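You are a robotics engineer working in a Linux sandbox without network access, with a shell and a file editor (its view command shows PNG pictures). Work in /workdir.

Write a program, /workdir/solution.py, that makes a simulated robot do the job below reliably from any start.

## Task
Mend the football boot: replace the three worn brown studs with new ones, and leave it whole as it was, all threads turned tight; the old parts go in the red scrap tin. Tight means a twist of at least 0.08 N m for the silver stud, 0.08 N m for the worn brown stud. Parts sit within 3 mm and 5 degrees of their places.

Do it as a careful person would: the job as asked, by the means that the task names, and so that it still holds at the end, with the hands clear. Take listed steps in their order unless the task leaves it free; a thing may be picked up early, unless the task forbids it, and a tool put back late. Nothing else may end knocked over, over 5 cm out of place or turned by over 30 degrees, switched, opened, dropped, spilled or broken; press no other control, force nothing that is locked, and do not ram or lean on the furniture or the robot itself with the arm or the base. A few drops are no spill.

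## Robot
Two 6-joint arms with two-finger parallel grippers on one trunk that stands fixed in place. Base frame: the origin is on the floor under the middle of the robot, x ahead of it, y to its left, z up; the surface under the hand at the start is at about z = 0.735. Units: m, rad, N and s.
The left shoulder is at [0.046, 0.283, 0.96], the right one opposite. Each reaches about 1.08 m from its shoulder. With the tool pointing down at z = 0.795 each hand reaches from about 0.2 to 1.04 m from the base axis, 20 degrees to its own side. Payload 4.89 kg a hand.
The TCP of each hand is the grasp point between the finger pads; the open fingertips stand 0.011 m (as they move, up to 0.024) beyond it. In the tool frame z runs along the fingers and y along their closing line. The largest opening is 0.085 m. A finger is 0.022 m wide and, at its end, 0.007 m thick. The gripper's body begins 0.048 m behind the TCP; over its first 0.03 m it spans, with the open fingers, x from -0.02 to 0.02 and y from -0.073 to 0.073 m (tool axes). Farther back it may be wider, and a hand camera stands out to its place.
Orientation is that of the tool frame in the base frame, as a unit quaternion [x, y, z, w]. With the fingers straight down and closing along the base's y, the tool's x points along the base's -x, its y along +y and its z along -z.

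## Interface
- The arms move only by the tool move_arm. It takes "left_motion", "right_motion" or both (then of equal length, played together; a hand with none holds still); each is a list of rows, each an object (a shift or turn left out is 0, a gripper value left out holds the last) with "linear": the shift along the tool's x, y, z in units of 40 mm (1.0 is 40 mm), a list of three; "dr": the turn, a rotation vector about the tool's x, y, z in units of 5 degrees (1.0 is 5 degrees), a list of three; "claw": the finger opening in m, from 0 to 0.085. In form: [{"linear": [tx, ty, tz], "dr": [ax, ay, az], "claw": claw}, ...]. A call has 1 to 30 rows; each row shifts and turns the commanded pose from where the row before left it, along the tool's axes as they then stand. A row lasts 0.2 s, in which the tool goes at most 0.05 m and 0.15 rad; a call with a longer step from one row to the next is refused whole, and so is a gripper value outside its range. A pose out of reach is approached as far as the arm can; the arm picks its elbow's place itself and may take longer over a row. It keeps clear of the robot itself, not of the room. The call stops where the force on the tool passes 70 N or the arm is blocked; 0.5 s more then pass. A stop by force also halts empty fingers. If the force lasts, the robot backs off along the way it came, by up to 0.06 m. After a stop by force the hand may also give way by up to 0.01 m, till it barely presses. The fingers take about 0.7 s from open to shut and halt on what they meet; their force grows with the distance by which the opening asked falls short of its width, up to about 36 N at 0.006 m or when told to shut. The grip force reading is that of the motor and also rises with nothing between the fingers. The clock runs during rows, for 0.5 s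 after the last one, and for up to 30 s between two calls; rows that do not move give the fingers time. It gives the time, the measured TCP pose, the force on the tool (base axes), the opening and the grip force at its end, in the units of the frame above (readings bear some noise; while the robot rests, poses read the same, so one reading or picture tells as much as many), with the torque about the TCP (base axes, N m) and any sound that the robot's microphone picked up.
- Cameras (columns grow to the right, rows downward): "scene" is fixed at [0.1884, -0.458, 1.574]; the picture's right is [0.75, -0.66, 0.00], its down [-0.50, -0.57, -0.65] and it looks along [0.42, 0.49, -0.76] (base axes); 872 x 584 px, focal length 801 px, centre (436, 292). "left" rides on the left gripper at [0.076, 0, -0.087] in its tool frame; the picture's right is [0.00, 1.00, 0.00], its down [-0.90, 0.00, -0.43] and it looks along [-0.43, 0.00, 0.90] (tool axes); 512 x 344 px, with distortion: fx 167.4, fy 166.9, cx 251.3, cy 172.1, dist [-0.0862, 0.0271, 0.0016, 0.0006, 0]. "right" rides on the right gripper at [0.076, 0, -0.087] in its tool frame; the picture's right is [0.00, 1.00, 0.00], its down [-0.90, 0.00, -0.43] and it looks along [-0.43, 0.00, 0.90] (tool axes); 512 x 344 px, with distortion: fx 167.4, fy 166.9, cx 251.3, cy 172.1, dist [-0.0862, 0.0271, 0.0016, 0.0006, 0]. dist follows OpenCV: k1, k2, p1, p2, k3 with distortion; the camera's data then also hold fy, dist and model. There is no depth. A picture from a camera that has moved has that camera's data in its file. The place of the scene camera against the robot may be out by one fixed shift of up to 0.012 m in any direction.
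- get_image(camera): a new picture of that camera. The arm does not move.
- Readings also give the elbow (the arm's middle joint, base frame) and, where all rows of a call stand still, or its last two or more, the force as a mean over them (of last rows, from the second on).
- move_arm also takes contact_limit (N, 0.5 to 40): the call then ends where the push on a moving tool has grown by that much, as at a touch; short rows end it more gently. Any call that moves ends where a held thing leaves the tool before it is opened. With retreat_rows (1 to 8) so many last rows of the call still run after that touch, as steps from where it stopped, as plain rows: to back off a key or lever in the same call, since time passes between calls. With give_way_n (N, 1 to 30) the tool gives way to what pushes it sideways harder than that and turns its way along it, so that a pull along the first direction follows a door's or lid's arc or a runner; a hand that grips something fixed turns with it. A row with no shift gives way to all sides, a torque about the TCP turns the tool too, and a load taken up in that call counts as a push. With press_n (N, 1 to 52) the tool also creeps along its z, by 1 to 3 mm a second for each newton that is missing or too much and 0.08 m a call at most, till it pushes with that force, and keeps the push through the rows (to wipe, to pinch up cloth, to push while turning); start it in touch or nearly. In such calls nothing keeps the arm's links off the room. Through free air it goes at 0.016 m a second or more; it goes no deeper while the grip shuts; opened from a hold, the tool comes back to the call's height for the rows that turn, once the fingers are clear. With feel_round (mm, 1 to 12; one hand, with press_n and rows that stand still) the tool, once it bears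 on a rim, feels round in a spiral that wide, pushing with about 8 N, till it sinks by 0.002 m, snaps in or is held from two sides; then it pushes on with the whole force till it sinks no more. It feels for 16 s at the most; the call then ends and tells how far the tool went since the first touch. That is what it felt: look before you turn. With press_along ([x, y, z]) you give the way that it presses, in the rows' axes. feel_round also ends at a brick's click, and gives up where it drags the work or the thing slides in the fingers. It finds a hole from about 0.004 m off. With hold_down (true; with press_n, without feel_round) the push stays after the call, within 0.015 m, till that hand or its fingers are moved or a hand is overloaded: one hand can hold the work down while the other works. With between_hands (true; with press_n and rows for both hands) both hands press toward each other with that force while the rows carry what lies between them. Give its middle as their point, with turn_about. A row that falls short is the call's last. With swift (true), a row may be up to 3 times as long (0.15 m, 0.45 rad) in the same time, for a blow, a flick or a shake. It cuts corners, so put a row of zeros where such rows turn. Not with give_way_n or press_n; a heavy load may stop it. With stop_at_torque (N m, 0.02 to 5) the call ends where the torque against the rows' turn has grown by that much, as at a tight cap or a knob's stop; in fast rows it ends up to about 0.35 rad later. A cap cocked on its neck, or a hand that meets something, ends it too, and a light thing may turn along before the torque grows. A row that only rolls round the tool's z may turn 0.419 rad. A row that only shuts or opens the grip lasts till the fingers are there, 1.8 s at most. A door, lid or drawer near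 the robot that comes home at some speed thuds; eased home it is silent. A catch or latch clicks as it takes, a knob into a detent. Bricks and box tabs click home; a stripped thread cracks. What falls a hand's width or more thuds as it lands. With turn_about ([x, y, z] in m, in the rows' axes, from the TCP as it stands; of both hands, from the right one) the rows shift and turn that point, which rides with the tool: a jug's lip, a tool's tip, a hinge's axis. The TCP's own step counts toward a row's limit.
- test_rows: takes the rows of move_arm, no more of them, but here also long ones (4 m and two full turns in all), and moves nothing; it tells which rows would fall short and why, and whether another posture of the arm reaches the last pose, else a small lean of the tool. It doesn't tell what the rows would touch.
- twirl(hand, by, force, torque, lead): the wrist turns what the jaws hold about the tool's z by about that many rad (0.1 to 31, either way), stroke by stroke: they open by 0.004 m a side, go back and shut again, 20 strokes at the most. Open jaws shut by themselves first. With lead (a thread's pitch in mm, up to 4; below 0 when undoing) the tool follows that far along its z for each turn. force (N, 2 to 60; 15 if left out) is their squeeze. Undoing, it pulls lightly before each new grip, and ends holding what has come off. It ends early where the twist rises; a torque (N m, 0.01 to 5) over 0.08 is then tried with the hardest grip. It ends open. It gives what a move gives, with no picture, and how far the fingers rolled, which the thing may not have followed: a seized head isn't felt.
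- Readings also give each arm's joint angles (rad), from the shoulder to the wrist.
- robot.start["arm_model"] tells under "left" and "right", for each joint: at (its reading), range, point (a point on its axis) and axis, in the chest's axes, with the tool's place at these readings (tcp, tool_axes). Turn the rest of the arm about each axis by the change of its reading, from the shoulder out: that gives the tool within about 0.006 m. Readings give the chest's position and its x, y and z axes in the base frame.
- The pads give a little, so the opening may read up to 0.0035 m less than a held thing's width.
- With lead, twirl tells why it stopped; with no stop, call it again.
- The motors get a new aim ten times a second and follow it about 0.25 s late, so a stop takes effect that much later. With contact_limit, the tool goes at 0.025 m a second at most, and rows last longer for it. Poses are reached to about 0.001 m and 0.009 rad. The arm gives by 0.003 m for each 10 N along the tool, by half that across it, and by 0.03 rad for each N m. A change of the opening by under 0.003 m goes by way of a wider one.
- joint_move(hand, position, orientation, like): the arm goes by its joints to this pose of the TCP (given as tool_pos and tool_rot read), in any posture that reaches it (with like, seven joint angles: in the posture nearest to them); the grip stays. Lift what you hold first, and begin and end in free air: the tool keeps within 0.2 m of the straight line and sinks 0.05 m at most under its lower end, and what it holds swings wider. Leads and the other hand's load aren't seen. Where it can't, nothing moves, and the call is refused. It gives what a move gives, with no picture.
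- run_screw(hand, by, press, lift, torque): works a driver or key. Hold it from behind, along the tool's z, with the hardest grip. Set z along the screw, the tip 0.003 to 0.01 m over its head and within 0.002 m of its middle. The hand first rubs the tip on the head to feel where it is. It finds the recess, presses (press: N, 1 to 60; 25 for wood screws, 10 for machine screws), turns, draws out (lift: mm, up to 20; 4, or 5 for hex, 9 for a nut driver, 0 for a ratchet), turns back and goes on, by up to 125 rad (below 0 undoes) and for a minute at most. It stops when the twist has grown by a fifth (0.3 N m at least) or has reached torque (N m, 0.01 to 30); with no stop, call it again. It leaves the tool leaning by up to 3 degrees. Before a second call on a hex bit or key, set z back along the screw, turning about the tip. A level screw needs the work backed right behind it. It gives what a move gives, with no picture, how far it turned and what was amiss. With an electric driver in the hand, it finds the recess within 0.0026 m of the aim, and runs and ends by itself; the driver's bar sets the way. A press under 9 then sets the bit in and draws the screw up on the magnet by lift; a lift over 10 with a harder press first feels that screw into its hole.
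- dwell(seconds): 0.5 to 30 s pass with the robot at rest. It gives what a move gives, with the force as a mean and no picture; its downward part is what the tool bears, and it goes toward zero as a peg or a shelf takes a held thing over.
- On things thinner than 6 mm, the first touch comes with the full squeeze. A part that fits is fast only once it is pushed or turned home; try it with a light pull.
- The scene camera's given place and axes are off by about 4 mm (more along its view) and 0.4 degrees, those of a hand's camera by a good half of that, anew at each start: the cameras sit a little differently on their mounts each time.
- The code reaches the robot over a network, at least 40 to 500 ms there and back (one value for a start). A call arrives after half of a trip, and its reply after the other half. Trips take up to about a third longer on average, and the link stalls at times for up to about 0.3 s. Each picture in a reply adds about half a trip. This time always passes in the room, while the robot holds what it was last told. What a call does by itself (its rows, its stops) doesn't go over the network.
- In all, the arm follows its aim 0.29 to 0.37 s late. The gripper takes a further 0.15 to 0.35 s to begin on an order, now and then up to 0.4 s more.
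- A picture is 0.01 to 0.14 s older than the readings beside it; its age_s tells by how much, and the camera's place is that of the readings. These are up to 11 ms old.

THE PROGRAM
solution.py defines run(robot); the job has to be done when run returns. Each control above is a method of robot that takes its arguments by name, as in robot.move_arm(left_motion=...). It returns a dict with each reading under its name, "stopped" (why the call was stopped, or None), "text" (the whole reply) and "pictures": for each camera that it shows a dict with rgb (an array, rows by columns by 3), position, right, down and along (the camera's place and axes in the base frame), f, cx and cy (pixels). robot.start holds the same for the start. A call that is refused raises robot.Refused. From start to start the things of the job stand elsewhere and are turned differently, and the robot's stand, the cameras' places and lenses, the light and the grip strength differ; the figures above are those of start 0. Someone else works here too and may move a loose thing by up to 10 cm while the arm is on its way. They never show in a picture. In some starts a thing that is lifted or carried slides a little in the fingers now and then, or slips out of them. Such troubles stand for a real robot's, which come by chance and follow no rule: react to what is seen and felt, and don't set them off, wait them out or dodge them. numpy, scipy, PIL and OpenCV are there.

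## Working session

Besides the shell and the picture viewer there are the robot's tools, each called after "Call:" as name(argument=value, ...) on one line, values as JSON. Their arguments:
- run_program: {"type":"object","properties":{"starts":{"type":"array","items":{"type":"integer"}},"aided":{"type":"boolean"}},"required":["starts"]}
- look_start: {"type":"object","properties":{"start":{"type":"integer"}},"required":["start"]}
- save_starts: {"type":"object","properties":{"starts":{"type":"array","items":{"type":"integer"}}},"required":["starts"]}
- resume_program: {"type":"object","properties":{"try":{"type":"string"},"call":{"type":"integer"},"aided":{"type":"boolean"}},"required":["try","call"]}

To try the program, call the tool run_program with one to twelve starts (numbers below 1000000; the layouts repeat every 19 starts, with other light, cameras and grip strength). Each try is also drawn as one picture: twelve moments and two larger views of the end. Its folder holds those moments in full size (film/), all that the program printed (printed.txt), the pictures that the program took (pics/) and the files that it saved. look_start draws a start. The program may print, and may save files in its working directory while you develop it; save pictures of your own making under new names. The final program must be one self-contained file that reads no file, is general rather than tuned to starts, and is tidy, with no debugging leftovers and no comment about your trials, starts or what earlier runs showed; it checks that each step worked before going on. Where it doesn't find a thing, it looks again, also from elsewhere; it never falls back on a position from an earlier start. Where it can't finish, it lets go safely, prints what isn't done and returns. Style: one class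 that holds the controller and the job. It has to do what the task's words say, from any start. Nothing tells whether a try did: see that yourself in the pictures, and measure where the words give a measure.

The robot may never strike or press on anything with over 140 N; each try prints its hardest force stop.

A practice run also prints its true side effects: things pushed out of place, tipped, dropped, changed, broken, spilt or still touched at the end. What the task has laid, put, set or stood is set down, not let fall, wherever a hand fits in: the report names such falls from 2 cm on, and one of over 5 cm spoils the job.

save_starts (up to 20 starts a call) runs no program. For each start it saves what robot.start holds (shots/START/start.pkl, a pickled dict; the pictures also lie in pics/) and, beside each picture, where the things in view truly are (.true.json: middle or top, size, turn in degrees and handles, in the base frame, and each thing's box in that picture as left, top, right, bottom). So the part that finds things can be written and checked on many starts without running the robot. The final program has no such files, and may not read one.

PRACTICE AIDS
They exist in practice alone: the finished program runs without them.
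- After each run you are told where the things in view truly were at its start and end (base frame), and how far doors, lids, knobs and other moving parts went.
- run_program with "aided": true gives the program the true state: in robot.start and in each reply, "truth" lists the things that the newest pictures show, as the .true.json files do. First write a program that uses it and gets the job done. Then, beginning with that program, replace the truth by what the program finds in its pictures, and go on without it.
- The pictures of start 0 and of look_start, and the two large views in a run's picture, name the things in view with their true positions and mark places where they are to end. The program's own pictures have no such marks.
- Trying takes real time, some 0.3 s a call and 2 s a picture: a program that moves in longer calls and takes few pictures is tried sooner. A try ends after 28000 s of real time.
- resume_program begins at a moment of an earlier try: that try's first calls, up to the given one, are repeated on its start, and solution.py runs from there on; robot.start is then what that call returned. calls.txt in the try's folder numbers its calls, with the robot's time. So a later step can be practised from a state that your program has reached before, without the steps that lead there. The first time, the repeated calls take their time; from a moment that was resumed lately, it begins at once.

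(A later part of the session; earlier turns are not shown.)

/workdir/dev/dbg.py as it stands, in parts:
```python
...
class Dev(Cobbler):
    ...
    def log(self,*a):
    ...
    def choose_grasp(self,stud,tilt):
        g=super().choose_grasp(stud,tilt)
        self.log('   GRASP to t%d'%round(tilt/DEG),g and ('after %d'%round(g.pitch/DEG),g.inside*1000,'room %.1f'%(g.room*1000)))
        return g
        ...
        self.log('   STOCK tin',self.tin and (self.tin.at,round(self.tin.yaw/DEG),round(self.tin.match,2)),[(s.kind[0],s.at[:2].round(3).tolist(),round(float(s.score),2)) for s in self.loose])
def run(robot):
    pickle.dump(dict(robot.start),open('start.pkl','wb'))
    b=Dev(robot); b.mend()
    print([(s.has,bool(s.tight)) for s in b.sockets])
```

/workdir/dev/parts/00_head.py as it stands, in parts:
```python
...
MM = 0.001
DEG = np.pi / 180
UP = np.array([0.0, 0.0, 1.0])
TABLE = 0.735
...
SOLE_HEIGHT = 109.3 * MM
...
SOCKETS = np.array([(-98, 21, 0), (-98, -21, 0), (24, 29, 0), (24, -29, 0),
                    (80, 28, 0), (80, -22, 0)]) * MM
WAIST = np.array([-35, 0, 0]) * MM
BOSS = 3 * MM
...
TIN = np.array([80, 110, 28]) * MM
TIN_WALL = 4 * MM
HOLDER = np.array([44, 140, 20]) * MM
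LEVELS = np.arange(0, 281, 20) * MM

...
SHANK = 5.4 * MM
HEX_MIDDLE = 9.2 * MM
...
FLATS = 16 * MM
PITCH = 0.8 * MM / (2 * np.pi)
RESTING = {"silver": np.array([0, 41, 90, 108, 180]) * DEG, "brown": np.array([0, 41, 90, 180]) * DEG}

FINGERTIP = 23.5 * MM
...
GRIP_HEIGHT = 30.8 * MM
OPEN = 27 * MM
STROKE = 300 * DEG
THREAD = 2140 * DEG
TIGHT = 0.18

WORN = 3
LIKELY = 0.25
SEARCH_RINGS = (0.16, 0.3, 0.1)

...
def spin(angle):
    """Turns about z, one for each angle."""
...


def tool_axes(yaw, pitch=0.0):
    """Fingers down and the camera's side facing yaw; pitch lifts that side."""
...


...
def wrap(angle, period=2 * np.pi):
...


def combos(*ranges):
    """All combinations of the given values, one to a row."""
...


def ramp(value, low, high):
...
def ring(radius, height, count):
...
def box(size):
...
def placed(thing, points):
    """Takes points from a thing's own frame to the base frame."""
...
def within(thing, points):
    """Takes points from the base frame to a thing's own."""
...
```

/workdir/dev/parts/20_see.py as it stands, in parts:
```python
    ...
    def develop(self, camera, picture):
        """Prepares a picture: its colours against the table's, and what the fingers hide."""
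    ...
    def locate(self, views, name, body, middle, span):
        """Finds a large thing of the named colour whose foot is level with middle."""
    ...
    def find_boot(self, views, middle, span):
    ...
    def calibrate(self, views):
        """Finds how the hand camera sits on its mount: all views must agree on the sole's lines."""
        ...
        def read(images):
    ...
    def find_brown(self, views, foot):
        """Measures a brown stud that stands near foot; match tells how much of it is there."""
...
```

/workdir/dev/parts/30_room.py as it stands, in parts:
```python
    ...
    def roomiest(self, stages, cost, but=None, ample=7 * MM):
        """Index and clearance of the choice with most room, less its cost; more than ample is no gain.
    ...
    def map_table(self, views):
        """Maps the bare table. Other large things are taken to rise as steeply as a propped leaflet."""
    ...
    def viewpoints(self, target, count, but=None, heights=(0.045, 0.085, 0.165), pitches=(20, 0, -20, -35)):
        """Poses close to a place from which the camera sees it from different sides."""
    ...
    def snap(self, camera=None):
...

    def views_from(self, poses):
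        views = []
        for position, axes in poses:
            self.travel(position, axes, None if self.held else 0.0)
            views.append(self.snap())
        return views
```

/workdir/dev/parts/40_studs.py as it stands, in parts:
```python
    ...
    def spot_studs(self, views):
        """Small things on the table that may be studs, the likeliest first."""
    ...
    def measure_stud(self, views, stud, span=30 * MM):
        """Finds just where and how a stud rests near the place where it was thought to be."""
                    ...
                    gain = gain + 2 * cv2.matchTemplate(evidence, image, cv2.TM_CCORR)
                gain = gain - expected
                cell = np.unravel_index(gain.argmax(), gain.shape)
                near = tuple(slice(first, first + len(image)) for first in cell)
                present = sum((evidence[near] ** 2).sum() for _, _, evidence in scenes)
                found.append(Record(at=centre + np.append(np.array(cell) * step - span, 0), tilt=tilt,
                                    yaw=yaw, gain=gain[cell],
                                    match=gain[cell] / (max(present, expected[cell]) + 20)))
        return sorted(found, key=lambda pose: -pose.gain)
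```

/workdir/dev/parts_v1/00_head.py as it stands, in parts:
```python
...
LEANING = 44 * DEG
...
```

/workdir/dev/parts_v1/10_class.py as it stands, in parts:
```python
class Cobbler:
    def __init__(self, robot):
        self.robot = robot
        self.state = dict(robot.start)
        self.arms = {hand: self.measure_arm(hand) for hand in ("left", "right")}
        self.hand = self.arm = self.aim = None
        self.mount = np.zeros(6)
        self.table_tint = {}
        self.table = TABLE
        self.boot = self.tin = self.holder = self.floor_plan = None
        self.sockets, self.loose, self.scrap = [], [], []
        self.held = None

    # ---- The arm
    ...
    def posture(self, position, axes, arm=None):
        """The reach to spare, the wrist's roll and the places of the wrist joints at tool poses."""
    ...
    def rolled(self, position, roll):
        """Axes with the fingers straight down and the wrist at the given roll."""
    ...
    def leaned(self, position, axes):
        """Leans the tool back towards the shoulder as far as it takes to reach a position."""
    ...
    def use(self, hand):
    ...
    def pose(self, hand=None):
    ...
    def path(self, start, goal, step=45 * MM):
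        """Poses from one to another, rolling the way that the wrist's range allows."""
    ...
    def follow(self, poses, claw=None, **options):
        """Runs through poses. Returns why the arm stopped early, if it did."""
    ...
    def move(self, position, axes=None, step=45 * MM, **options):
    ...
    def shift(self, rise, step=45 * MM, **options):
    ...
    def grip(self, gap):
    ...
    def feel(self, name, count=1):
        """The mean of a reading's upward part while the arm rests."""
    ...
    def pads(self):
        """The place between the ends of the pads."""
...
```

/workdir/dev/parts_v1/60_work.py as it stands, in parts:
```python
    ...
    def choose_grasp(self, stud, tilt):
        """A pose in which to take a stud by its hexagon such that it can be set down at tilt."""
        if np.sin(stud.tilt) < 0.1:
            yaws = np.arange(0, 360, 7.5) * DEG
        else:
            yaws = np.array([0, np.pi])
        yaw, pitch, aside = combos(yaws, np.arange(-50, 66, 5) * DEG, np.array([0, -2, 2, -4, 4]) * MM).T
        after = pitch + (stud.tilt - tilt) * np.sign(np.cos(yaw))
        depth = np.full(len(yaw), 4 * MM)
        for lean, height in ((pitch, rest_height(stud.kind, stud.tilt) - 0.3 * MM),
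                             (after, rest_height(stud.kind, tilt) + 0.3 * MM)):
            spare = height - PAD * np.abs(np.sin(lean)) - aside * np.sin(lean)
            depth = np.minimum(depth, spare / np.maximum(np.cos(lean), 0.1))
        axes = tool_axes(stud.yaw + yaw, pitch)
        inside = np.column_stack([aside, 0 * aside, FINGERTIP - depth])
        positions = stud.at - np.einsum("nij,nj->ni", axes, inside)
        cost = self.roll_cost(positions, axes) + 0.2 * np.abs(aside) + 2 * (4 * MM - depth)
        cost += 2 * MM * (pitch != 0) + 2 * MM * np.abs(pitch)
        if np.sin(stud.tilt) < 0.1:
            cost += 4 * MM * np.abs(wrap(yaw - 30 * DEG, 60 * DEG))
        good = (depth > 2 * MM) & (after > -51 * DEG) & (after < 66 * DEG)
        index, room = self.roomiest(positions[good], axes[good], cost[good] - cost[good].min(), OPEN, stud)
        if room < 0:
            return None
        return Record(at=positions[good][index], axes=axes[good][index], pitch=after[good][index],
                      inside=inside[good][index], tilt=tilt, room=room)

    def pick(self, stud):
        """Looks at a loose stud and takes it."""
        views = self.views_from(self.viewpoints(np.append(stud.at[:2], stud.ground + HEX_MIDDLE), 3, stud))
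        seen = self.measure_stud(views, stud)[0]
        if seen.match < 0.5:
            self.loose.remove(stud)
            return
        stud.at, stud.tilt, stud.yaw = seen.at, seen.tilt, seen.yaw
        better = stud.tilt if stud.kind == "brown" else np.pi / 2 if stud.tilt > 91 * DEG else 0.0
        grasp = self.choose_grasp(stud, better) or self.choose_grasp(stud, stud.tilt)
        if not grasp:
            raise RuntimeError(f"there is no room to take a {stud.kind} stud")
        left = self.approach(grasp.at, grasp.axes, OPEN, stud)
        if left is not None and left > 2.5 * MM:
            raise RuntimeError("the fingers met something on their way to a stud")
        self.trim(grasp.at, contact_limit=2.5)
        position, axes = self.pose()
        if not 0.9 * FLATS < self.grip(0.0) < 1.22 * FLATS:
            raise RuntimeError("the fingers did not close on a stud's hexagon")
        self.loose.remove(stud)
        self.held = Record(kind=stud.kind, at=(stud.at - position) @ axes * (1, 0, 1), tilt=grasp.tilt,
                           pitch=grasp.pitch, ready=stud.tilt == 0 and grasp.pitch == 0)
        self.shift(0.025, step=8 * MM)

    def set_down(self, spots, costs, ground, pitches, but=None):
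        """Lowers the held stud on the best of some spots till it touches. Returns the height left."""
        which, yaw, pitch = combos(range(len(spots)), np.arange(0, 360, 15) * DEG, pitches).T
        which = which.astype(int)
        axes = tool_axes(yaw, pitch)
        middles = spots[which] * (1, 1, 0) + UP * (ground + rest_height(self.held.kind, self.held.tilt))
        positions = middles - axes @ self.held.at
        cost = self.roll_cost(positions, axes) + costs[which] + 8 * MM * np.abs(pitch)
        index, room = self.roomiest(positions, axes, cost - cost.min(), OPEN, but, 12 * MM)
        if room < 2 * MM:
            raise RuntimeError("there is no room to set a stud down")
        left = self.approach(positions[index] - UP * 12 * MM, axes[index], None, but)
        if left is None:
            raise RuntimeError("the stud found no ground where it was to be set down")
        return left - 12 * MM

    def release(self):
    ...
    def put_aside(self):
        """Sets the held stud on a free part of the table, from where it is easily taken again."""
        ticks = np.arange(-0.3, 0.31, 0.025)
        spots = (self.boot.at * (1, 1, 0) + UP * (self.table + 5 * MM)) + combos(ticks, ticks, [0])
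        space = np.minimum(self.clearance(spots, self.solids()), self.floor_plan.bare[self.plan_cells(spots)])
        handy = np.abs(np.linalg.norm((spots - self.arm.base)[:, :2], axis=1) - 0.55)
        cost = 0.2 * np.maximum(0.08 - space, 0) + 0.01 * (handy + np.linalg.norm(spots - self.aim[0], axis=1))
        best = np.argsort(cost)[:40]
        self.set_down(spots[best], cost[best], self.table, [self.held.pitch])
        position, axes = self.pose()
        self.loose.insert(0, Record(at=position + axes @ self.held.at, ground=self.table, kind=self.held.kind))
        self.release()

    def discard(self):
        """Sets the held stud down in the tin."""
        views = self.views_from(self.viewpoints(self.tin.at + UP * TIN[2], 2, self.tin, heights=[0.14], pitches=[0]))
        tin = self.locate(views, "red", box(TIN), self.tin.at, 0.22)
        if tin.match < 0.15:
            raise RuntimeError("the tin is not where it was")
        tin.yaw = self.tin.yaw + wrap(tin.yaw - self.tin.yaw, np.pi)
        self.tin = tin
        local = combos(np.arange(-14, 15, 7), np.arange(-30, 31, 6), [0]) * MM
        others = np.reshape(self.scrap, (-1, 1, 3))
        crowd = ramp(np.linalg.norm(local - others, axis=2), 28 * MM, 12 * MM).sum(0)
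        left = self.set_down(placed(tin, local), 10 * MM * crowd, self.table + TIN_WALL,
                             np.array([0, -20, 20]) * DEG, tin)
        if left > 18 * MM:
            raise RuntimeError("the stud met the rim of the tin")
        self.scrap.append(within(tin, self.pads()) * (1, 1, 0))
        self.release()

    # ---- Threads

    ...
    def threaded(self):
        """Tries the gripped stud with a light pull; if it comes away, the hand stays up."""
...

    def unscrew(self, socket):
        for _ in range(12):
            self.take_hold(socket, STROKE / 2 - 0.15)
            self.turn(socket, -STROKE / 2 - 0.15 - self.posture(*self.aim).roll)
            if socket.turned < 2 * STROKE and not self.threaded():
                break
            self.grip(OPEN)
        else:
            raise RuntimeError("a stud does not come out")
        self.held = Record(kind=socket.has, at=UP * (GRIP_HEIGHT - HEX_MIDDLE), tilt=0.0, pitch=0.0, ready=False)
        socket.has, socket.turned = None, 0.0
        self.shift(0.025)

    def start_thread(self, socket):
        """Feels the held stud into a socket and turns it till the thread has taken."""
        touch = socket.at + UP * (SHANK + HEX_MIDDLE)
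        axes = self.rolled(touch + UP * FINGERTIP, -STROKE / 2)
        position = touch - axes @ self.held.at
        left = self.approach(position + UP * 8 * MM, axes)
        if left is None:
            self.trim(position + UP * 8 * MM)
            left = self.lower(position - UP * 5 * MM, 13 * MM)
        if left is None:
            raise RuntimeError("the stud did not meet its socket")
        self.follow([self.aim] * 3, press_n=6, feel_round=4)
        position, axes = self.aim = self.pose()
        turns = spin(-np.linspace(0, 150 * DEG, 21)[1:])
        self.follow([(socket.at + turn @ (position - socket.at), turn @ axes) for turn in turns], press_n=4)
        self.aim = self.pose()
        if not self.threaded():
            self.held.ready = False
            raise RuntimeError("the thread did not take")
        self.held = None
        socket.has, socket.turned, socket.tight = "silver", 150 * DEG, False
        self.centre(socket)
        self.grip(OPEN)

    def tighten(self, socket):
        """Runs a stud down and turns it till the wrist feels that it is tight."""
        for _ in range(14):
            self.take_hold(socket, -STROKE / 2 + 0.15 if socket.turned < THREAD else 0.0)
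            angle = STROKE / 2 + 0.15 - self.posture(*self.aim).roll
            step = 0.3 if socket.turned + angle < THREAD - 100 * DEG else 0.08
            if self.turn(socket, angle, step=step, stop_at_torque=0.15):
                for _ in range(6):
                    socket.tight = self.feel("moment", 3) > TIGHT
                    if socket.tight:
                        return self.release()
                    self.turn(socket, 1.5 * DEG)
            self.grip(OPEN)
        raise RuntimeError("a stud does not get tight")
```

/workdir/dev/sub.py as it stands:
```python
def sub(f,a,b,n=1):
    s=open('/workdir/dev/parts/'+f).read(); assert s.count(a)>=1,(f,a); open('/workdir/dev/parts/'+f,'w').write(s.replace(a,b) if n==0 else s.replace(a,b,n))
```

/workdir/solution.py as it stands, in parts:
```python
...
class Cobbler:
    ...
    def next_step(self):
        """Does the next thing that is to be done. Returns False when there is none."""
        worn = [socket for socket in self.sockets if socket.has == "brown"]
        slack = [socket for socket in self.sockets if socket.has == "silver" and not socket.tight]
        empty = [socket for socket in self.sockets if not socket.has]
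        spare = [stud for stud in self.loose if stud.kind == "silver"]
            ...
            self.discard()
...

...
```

```bash
cd /workdir/dev; awk '{print $1,$4,$5,$6}' o15.txt | tr '\n' ';'; python3 - <<'E'
from sub import *
sub('40_studs.py','''        return sorted(found, key=lambda pose: -pose.gain)
''','''        # A stud that has sunk on its cone looks much like a level one, so it has to fit clearly better.
        return max(found, key=lambda pose: pose.gain * (0.96 if pose.tilt == ON_CONE else 1))
''')
sub('00_head.py','''RESTING = {"silver": np.array([0, 41, 90, 108, 180]) * DEG, "brown": np.array([0, 41, 90, 180]) * DEG}
''','''UPRIGHT, LEANING, LEVEL, ON_CONE, HEAD_DOWN = np.array([0, 41, 90, 108, 180]) * DEG
RESTING = {"silver": (UPRIGHT, LEANING, LEVEL, ON_CONE, HEAD_DOWN),
           "brown": (UPRIGHT, LEANING, LEVEL, HEAD_DOWN)}
''')
sub('00_head.py','LEVELS = ','STOREYS = ')
sub('30_room.py','LEVELS','STOREYS',0)
sub('10_class.py','''        self.sockets, self.loose, self.scrap = [], [], []
        self.held = None
''','''        self.sockets, self.loose, self.scrap, self.missed = [], [], [], []
        self.searches = {"silver": 0, "brown": 0, "tin": 0}
        self.held = None
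        self.unsure = self.checked = False
''')
sub('30_room.py','''    def views_from(self, poses):
''','''    def look_at(self, target, count, but=None, **choices):
        poses = self.viewpoints(target, count, but, **choices)
        if not poses:
            raise RuntimeError("there is no room for a closer look")
        return self.views_from(poses)

    def views_from(self, poses):
''')
E
cat > parts/50_job.py <<'E'
    # ---- Getting to know the bench

    def begin(self):
        """Finds the boot, chooses the hand that works on it and measures the height of the sole."""
        views = [self.develop(camera, picture) for camera, picture in self.state["pictures"].items()]
        ahead = np.array([0.65, 0, TABLE + SOLE_HEIGHT])
        self.boot = self.find_boot(views, ahead, 0.6)
        near, far = sorted(self.arms, key=lambda hand: np.linalg.norm(self.arms[hand].base - self.boot.at))
        self.use(far)
        rest = self.arm.base + (0.3, self.arm.offset, 0.33)
        self.move(rest, self.rolled(rest, 0))
        self.use(near)
        for aside in (-0.2, 0.1, -0.05, 0.25):
            over = (self.boot.at if self.boot.match > 0.15 else ahead + (0, aside, 0)) + UP * 0.19
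            self.move(over, self.leaned(over, self.rolled(over, 0)), claw=0.0)
            wide = self.snap()
            self.boot = self.find_boot([wide], over, 0.4)
            if self.boot.match > 0.4 and np.linalg.norm((self.boot.at - over)[:2]) < 0.08:
                break
        else:
            raise RuntimeError("the boot was not found")
        waist = placed(self.boot, WAIST)
        self.move(waist + UP * 0.055, self.leaned(waist + UP * 0.055, self.rolled(waist, 0)))
        if not self.shift(-0.05, step=2 * MM, contact_limit=2):
            raise RuntimeError("the sole was not felt where it was seen")
        self.table = self.pose()[0][2] - FINGERTIP - SOLE_HEIGHT
        self.shift(0.06)
        self.boot = self.find_boot([wide], self.boot.at, 0.2)
        views = [wide]
        for height in (0.085, 0.12, 0.16):
            views += self.circle_boot(height)
            self.calibrate(views)
            self.boot = self.find_boot(views, self.boot.at, 0.2)
            if self.find_sockets(views):
                return self.take_stock(views)
        raise RuntimeError("the worn studs were not found")

    def circle_boot(self, height=0.085):
        """Four views that look down past both ends of the boot on both its sides."""
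        poses = []
        for roll in np.array([2.35, 0.8, -0.8, -2.35]) * (1 if self.posture(*self.aim).roll > 0 else -1):
            over = self.boot.at + UP * height
            facing = self.rolled(over, roll)[:, 0] @ spin(self.boot.yaw)[:, 0]
            over = placed(self.boot, (0.05 if facing > 0 else -0.07, 0, height))
            poses.append((over, self.leaned(over, self.rolled(over, roll))))
        return self.views_from(poses)

    def find_sockets(self, views):
        """Tells the brown studs from the silver ones and, if all are seen, sets the boot's place by them."""
        feet = SOCKETS + UP * (BOSS - SHANK)
        studs = [self.find_brown(views, foot) for foot in placed(self.boot, feet)]
        worn = np.array([stud.match > 0.15 for stud in studs])
        if worn.sum() != WORN:
            return False
        seen, model = np.array([stud.at for stud in studs])[worn], feet[worn]
        spread = (seen - seen.mean(0)) @ (1, 1j, 0), (model - model.mean(0)) @ (1, -1j, 0)
        self.boot.yaw = np.angle(spread[0] @ spread[1])
        self.boot.at = seen.mean(0) - spin(self.boot.yaw) @ model.mean(0)
        self.sockets = [Record(at=foot, has="brown" if old else "silver", undo=old, tight=False, tries=0,
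                               turned=THREAD, yaw=stud.yaw if old else self.boot.yaw)
                        for foot, stud, old in zip(placed(self.boot, feet), studs, worn)]
        return True

    def take_stock(self, views):
        """Finds the tin, the holder, the bare table and all that may be a loose stud."""
        middle = self.boot.at - UP * SOLE_HEIGHT
        holder = self.locate(views, "wood", box(HOLDER), middle, 0.35)
        self.holder = holder if holder.match > 0.25 else None
        self.find_tin(views, middle, 0.42)
        self.loose = []
        self.map_table(views)
        self.loose = self.spot_studs(views)

    def find_tin(self, views, middle, span):
        tin = self.locate(views, "red", box(TIN), middle, span)
        if self.tin:
            tin.yaw = self.tin.yaw + wrap(tin.yaw - self.tin.yaw, np.pi)
        self.tin = tin if tin.match > 0.15 else None

    def survey(self, radius=None):
        """Looks the bench over again; given a radius, also from places all round the boot."""
        views = self.circle_boot()
        for target in self.boot.at + ring(radius, -SOLE_HEIGHT, 8) if radius else ():
            views += self.views_from(self.viewpoints(target, 1, heights=[0.17], pitches=[0, 20]))
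        self.take_stock(views)

E
python3 - <<'E'
import sys; sys.path.insert(0,'/workdir/dev')
from sub import *
f='60_work.py'
sub(f,'''        after = pitch + (stud.tilt - tilt) * np.sign(np.cos(yaw))
''','''        facing = np.where(np.cos(yaw) > 0, 0, np.pi)
        after = pitch + (stud.tilt - tilt) * np.cos(facing)
''')
sub(f,'''        good = (depth > 2 * MM) & (after > -51 * DEG) & (after < 66 * DEG)
        index, room = self.roomiest(positions[good], axes[good], cost[good] - cost[good].min(), OPEN, stud)
        if room < 0:
            return None
        return Record(at=positions[good][index], axes=axes[good][index], pitch=after[good][index],
                      inside=inside[good][index], tilt=tilt, room=room)
''','''        good = np.flatnonzero((depth > 2 * MM) & (after > -51 * DEG) & (after < 66 * DEG))
        index, room = self.roomiest([(positions[good], axes[good])], cost[good] - cost[good].min(), stud)
        if room < 0:
            return None
        best = good[index]
        return Record(at=positions[best], axes=axes[best], pitch=after[best], facing=facing[best], tilt=tilt)
''')
sub(f,'''        views = self.views_from(self.viewpoints(np.append(stud.at[:2], stud.ground + HEX_MIDDLE), 3, stud))
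        seen = self.measure_stud(views, stud)[0]
        if seen.match < 0.5:
            self.loose.remove(stud)
            return
        stud.at, stud.tilt, stud.yaw = seen.at, seen.tilt, seen.yaw
        better = stud.tilt if stud.kind == "brown" else np.pi / 2 if stud.tilt > 91 * DEG else 0.0
''','''        self.missed.append(stud.at)
        seen = self.measure_stud(self.look_at(np.append(stud.at[:2], stud.ground + HEX_MIDDLE), 3, stud), stud)
        if seen.match < 0.4:
            if stud.score > LIKELY:
                raise RuntimeError(f"a {stud.kind} stud is not where it was seen")
            self.missed += [stud.at] * TRIES
            return
        stud.at, stud.tilt, stud.yaw = seen.at, seen.tilt, seen.yaw
        better = stud.tilt if stud.kind == "brown" else LEVEL if stud.tilt > LEVEL else UPRIGHT
''')
sub(f,'''        self.loose.remove(stud)
        self.held = Record(kind=stud.kind, at=(stud.at - position) @ axes * (1, 0, 1), tilt=grasp.tilt,
                           pitch=grasp.pitch, ready=stud.tilt == 0 and grasp.pitch == 0)
''','''        self.missed.pop()
        self.loose = [other for other in self.loose if other is not stud]
        self.searches[stud.kind] = 0
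        self.held = Record(kind=stud.kind, at=(stud.at - position) @ axes * (1, 0, 1), tilt=grasp.tilt,
                           pitch=grasp.pitch, facing=grasp.facing, ready=stud.tilt == grasp.pitch == 0)
''')
sub(f,'''        index, room = self.roomiest(positions, axes, cost - cost.min(), OPEN, but, 12 * MM)
''','''        stages = [(positions, axes)]
        if self.held.kind == "silver" and self.held.tilt == LEVEL:
            # It must lie such that there is room for the grasp that stands it up.
            for skew in (-15 * DEG, 15 * DEG):
                again = tool_axes(yaw + self.held.facing + skew, LEVEL - 115 * DEG)
                stages.append((middles - again[..., 2] * (FINGERTIP - 2 * MM), again))
        index, room = self.roomiest(stages, cost - cost.min(), but, 12 * MM)
''')
sub(f,'''        self.loose.insert(0, Record(at=position + axes @ self.held.at, ground=self.table, kind=self.held.kind))
''','''        self.loose.append(Record(at=position + axes @ self.held.at, ground=self.table, kind=self.held.kind,
                                 score=1.0))
''')
s=open('parts/'+f).read(); a=s.index('    def discard'); b=s.index('    # ---- Threads')
s=s[:a]+'''    def look_at_tin(self):
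        views = self.look_at(self.tin.at + UP * TIN[2], 2, self.tin, heights=[0.14], pitches=[0])
        self.find_tin(views, self.tin.at, 0.22)
        if not self.tin:
            raise RuntimeError("the tin is not where it was")

    def discard(self):
        """Sets the held stud down in the tin."""
        self.look_at_tin()
        local = combos(np.arange(-14, 15, 7), np.arange(-30, 31, 6), [0]) * MM
        others = np.reshape(self.scrap, (-1, 1, 3))
        crowd = ramp(np.linalg.norm(local - others, axis=2), 28 * MM, 12 * MM).sum(0)
        left = self.set_down(placed(self.tin, local), 10 * MM * crowd, self.table + TIN_WALL,
                             np.array([0, -20, 20]) * DEG, self.tin)
        if left > 18 * MM:
            raise RuntimeError("the stud met the rim of the tin")
        place = self.pads()
        self.release()
        self.look_at_tin()
        place = within(self.tin, place) * (1, 1, 0)
        if (np.abs(place) > TIN / 2).any():
            raise RuntimeError("a stud was set down beside the tin")
        self.scrap.append(place)

'''+s[b:]
open('parts/'+f,'w').write(s)
sub(f,'''        if not 0.9 * FLATS < self.grip(0.0) < 1.22 * FLATS:
            raise RuntimeError("the fingers did not close on a mounted stud")
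''','''        gap = self.grip(0.0)
        if gap < 0.25 * FLATS and socket.has == "silver":
            socket.has, socket.undo, socket.turned = None, False, 0.0
        if not 0.9 * FLATS < gap < 1.22 * FLATS:
            raise RuntimeError("the fingers did not close on a mounted stud")
''')
sub(f,'''    def unscrew(self, socket):
''','''    def unscrew(self, socket):
        """Undoes a stud stroke by stroke and lifts it out."""
''')
sub(f,'''        self.held = Record(kind=socket.has, at=UP * (GRIP_HEIGHT - HEX_MIDDLE), tilt=0.0, pitch=0.0, ready=False)
        socket.has, socket.turned = None, 0.0
''','''        self.held = Record(kind=socket.has, at=UP * (GRIP_HEIGHT - HEX_MIDDLE), tilt=UPRIGHT, pitch=0.0,
                           ready=False)
        socket.has, socket.undo, socket.turned = None, False, 0.0
''')
sub(f,'''        self.follow([self.aim] * 3, press_n=6, feel_round=4)
''','''        socket.has, socket.undo, socket.tight = "silver", True, False
        self.follow([self.aim] * 3, press_n=6, feel_round=4)
''')
sub(f,'''        if not self.threaded():
            self.held.ready = False
            raise RuntimeError("the thread did not take")
        self.held = None
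        socket.has, socket.turned, socket.tight = "silver", 150 * DEG, False
''','''        socket.undo = False
        if not self.threaded():
            socket.has = None
            raise RuntimeError("the thread did not take")
        self.held, socket.turned = None, 150 * DEG
''')
sub(f,'''        touch = socket.at + UP * (SHANK + HEX_MIDDLE)
''','''        self.held.ready = False
        touch = socket.at + UP * (SHANK + HEX_MIDDLE)
''')
sub(f,'''                    socket.tight = self.feel("moment", 3) > TIGHT
                    if socket.tight:
                        return self.release()
''','''                    if self.feel("moment", 3) > TIGHT:
                        socket.tight = socket.turned > THREAD - STROKE
                        socket.undo = not socket.tight
                        return self.release()
''')
sub(f,'''"""Runs a stud down and turns it till the wrist feels that it is tight."""''','''"""Runs a stud down till the wrist feels that it is tight; one that binds early is to be undone."""''')
sub('00_head.py','WORN = 3\n','WORN = 3\nTRIES = 4\n')
E
cat > parts/70_mend.py <<'E'
    # ---- The job

    def search(self, what):
        """Looks for something from a new ring of places. Returns False when all have been tried."""
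        if self.searches[what] == len(SEARCH_RINGS):
            return False
        self.survey(SEARCH_RINGS[self.searches[what]])
        self.searches[what] += 1
        return True

    def fetch(self, kind, needed=True):
        """Takes the likeliest loose stud of a kind, or searches for one. Returns False if there is none."""
        def misses(stud):
            return sum(np.linalg.norm((place - stud.at)[:2]) < FLATS for place in self.missed)

        least = 0 if needed and self.searches[kind] else LIKELY
        studs = [stud for stud in self.loose if stud.kind == kind and stud.score > least and misses(stud) < TRIES]
        if not studs:
            return needed and self.search(kind)
        self.pick(max(studs, key=lambda stud: stud.score - 0.05 * misses(stud)))
        return True

    def holding(self, kind):
        return [socket for socket in self.sockets if socket.has == kind]

    def next_step(self):
        """Does the next thing that is to be done. Returns False when there is none."""
        sockets = sorted((socket for socket in self.sockets if socket.tries < 3 * TRIES), key=lambda s: s.tries)
        undo = [socket for socket in sockets if socket.undo]
        slack = [socket for socket in sockets if socket.has == "silver" and not socket.tight]
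        empty = [socket for socket in sockets if not socket.has]
        astray = WORN - len(self.holding("brown")) - len(self.scrap)
        if self.unsure:
            self.back_off()
            self.survey()
            self.unsure = False
        elif not self.tin and self.search("tin"):
            pass
        elif self.held and self.held.kind == "brown" and self.tin:
            self.discard()
        elif self.held and self.held.ready and empty:
            self.work(self.start_thread, empty[0])
        elif self.held:
            self.put_aside()
        elif undo:
            self.work(self.unscrew, undo[0])
        elif slack:
            self.work(self.tighten, slack[0])
        elif self.tin and self.fetch("brown", astray > 0) or empty and self.fetch("silver"):
            pass
        elif not self.checked:
            self.survey()
            self.checked = True
        else:
            return False
        return True

    @staticmethod
    def work(step, socket):
        socket.tries += 1
        step(socket)

    def back_off(self):
        """Lets go of anything that is not carried and rises clear of it."""
        if not self.held:
            self.grip(OPEN)
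        self.shift(0.03, step=8 * MM, contact_limit=10)

    def withdraw(self):
        """Leaves the hand empty and well above the bench."""
        self.back_off()
        if self.held:
            try:
                self.put_aside()
            except RuntimeError:
                self.shift(self.table - self.pads()[2], step=4 * MM, contact_limit=2.5)
                self.release()
        over = np.append(self.aim[0][:2], max(self.aim[0][2], self.table + 0.25))
        self.move(over, self.leaned(over, self.aim[1]))

    def mend(self):
        try:
            self.begin()
            for _ in range(90):
                try:
                    if not self.next_step():
                        break
                except RuntimeError as trouble:
                    print(f"Looking again, since {trouble}.")
                    self.unsure = True
        except RuntimeError as trouble:
            print(f"Giving up, since {trouble}.")
        try:
            self.withdraw()
        except RuntimeError as trouble:
            print(f"The hand could not be withdrawn, since {trouble}.")
        self.report()

    def report(self):
        tight = sum(socket.tight for socket in self.holding("silver"))
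        if tight < len(SOCKETS):
            print(f"Not done: only {tight} of the {len(SOCKETS)} sockets are known to hold a tight silver stud.")
        if len(self.scrap) < WORN:
            print(f"Not done: only {len(self.scrap)} of the {WORN} worn studs were set down in the tin.")

E
python3 - <<'E'
s=open('/workdir/dev/dbg.py').read()
s=s.replace("g and ('after %d'%round(g.pitch/DEG),g.inside*1000,'room %.1f'%(g.room*1000))","g and 'after %d room %.1f'%(round(g.pitch/DEG),1000*self.room([(g.at,g.axes)],OPEN,stud)[0])")
s=s.replace("""def run(robot):""","""    def tighten(self,socket):
        self.total=socket.turned
        try: return super().tighten(socket)
        finally: self.log('   TIGHT after',round(self.total/DEG),socket.tight)
    def turn(self,socket,angle,**o):
        a=self.posture(*self.pose()).roll; r=super().turn(socket,angle,**o); self.total=getattr(self,'total',0)+self.posture(*self.pose()).roll-a; return r
def run(robot):""").replace("    print([(s.has,bool(s.tight)) for s in b.sockets])\n","")
open('/workdir/dev/dbg.py','w').write(s)
E
./mk.sh dbg.py; grep -n "Record(at=.*\bloose\|in self.loose\|\.remove" parts/*.py
```

```text
start38 s*0.37 b0.14[-6,-22] ;start39 s*0.37 s0.16[18,12] ;start41 s*0.37 s0.15[13,42] ;start43 s*0.37 b0.18[-6,-22] s0.13[-2,36];start50 s*0.46  ;start51 s*0.29 s0.13[13,42] s0.12[-2,36];start54 s*0.32 s0.16[14,42] ;start55 s*0.30  ;start39 s*0.37 s0.15[18,11] ;start8 s*0.34  ;start57 s*0.42  ;start60 s*0.42 s0.15[-2,36] s0.14[14,42];start61 s*0.38 s0.15[14,42] ;start62 s*0.35 b0.19[-6,-21] s0.15[-37,15];start63 s*0.40 s0.13[14,42] ;start64 s*0.47  ;start69 s*0.39  ;start70 s*0.34  ;start72 s*0.24 s0.13[14,43] ;start73 s*0.28 s0.16[14,43] ;start74 s*0.37 s0.13[13,14] ;start78 s*0.29  ;start81 s*0.34 b0.19[-6,-22] ;start84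 s*0.36 s0.15[-2,36] ;start85 s*0.38 s0.14[14,42] b0.12[-6,-21];start86 s*0.41 b0.16[-6,-22] s0.14[14,42];start89 s*0.36 s0.15[-2,36] ;parts/30_room.py:15:                   for stud in self.loose if stud is not but]
parts/60_work.py:53:        self.loose = [other for other in self.loose if other is not stud]
parts/70_mend.py:17:        studs = [stud for stud in self.loose if stud.kind == kind and stud.score > least and misses(stud) < TRIES]
```

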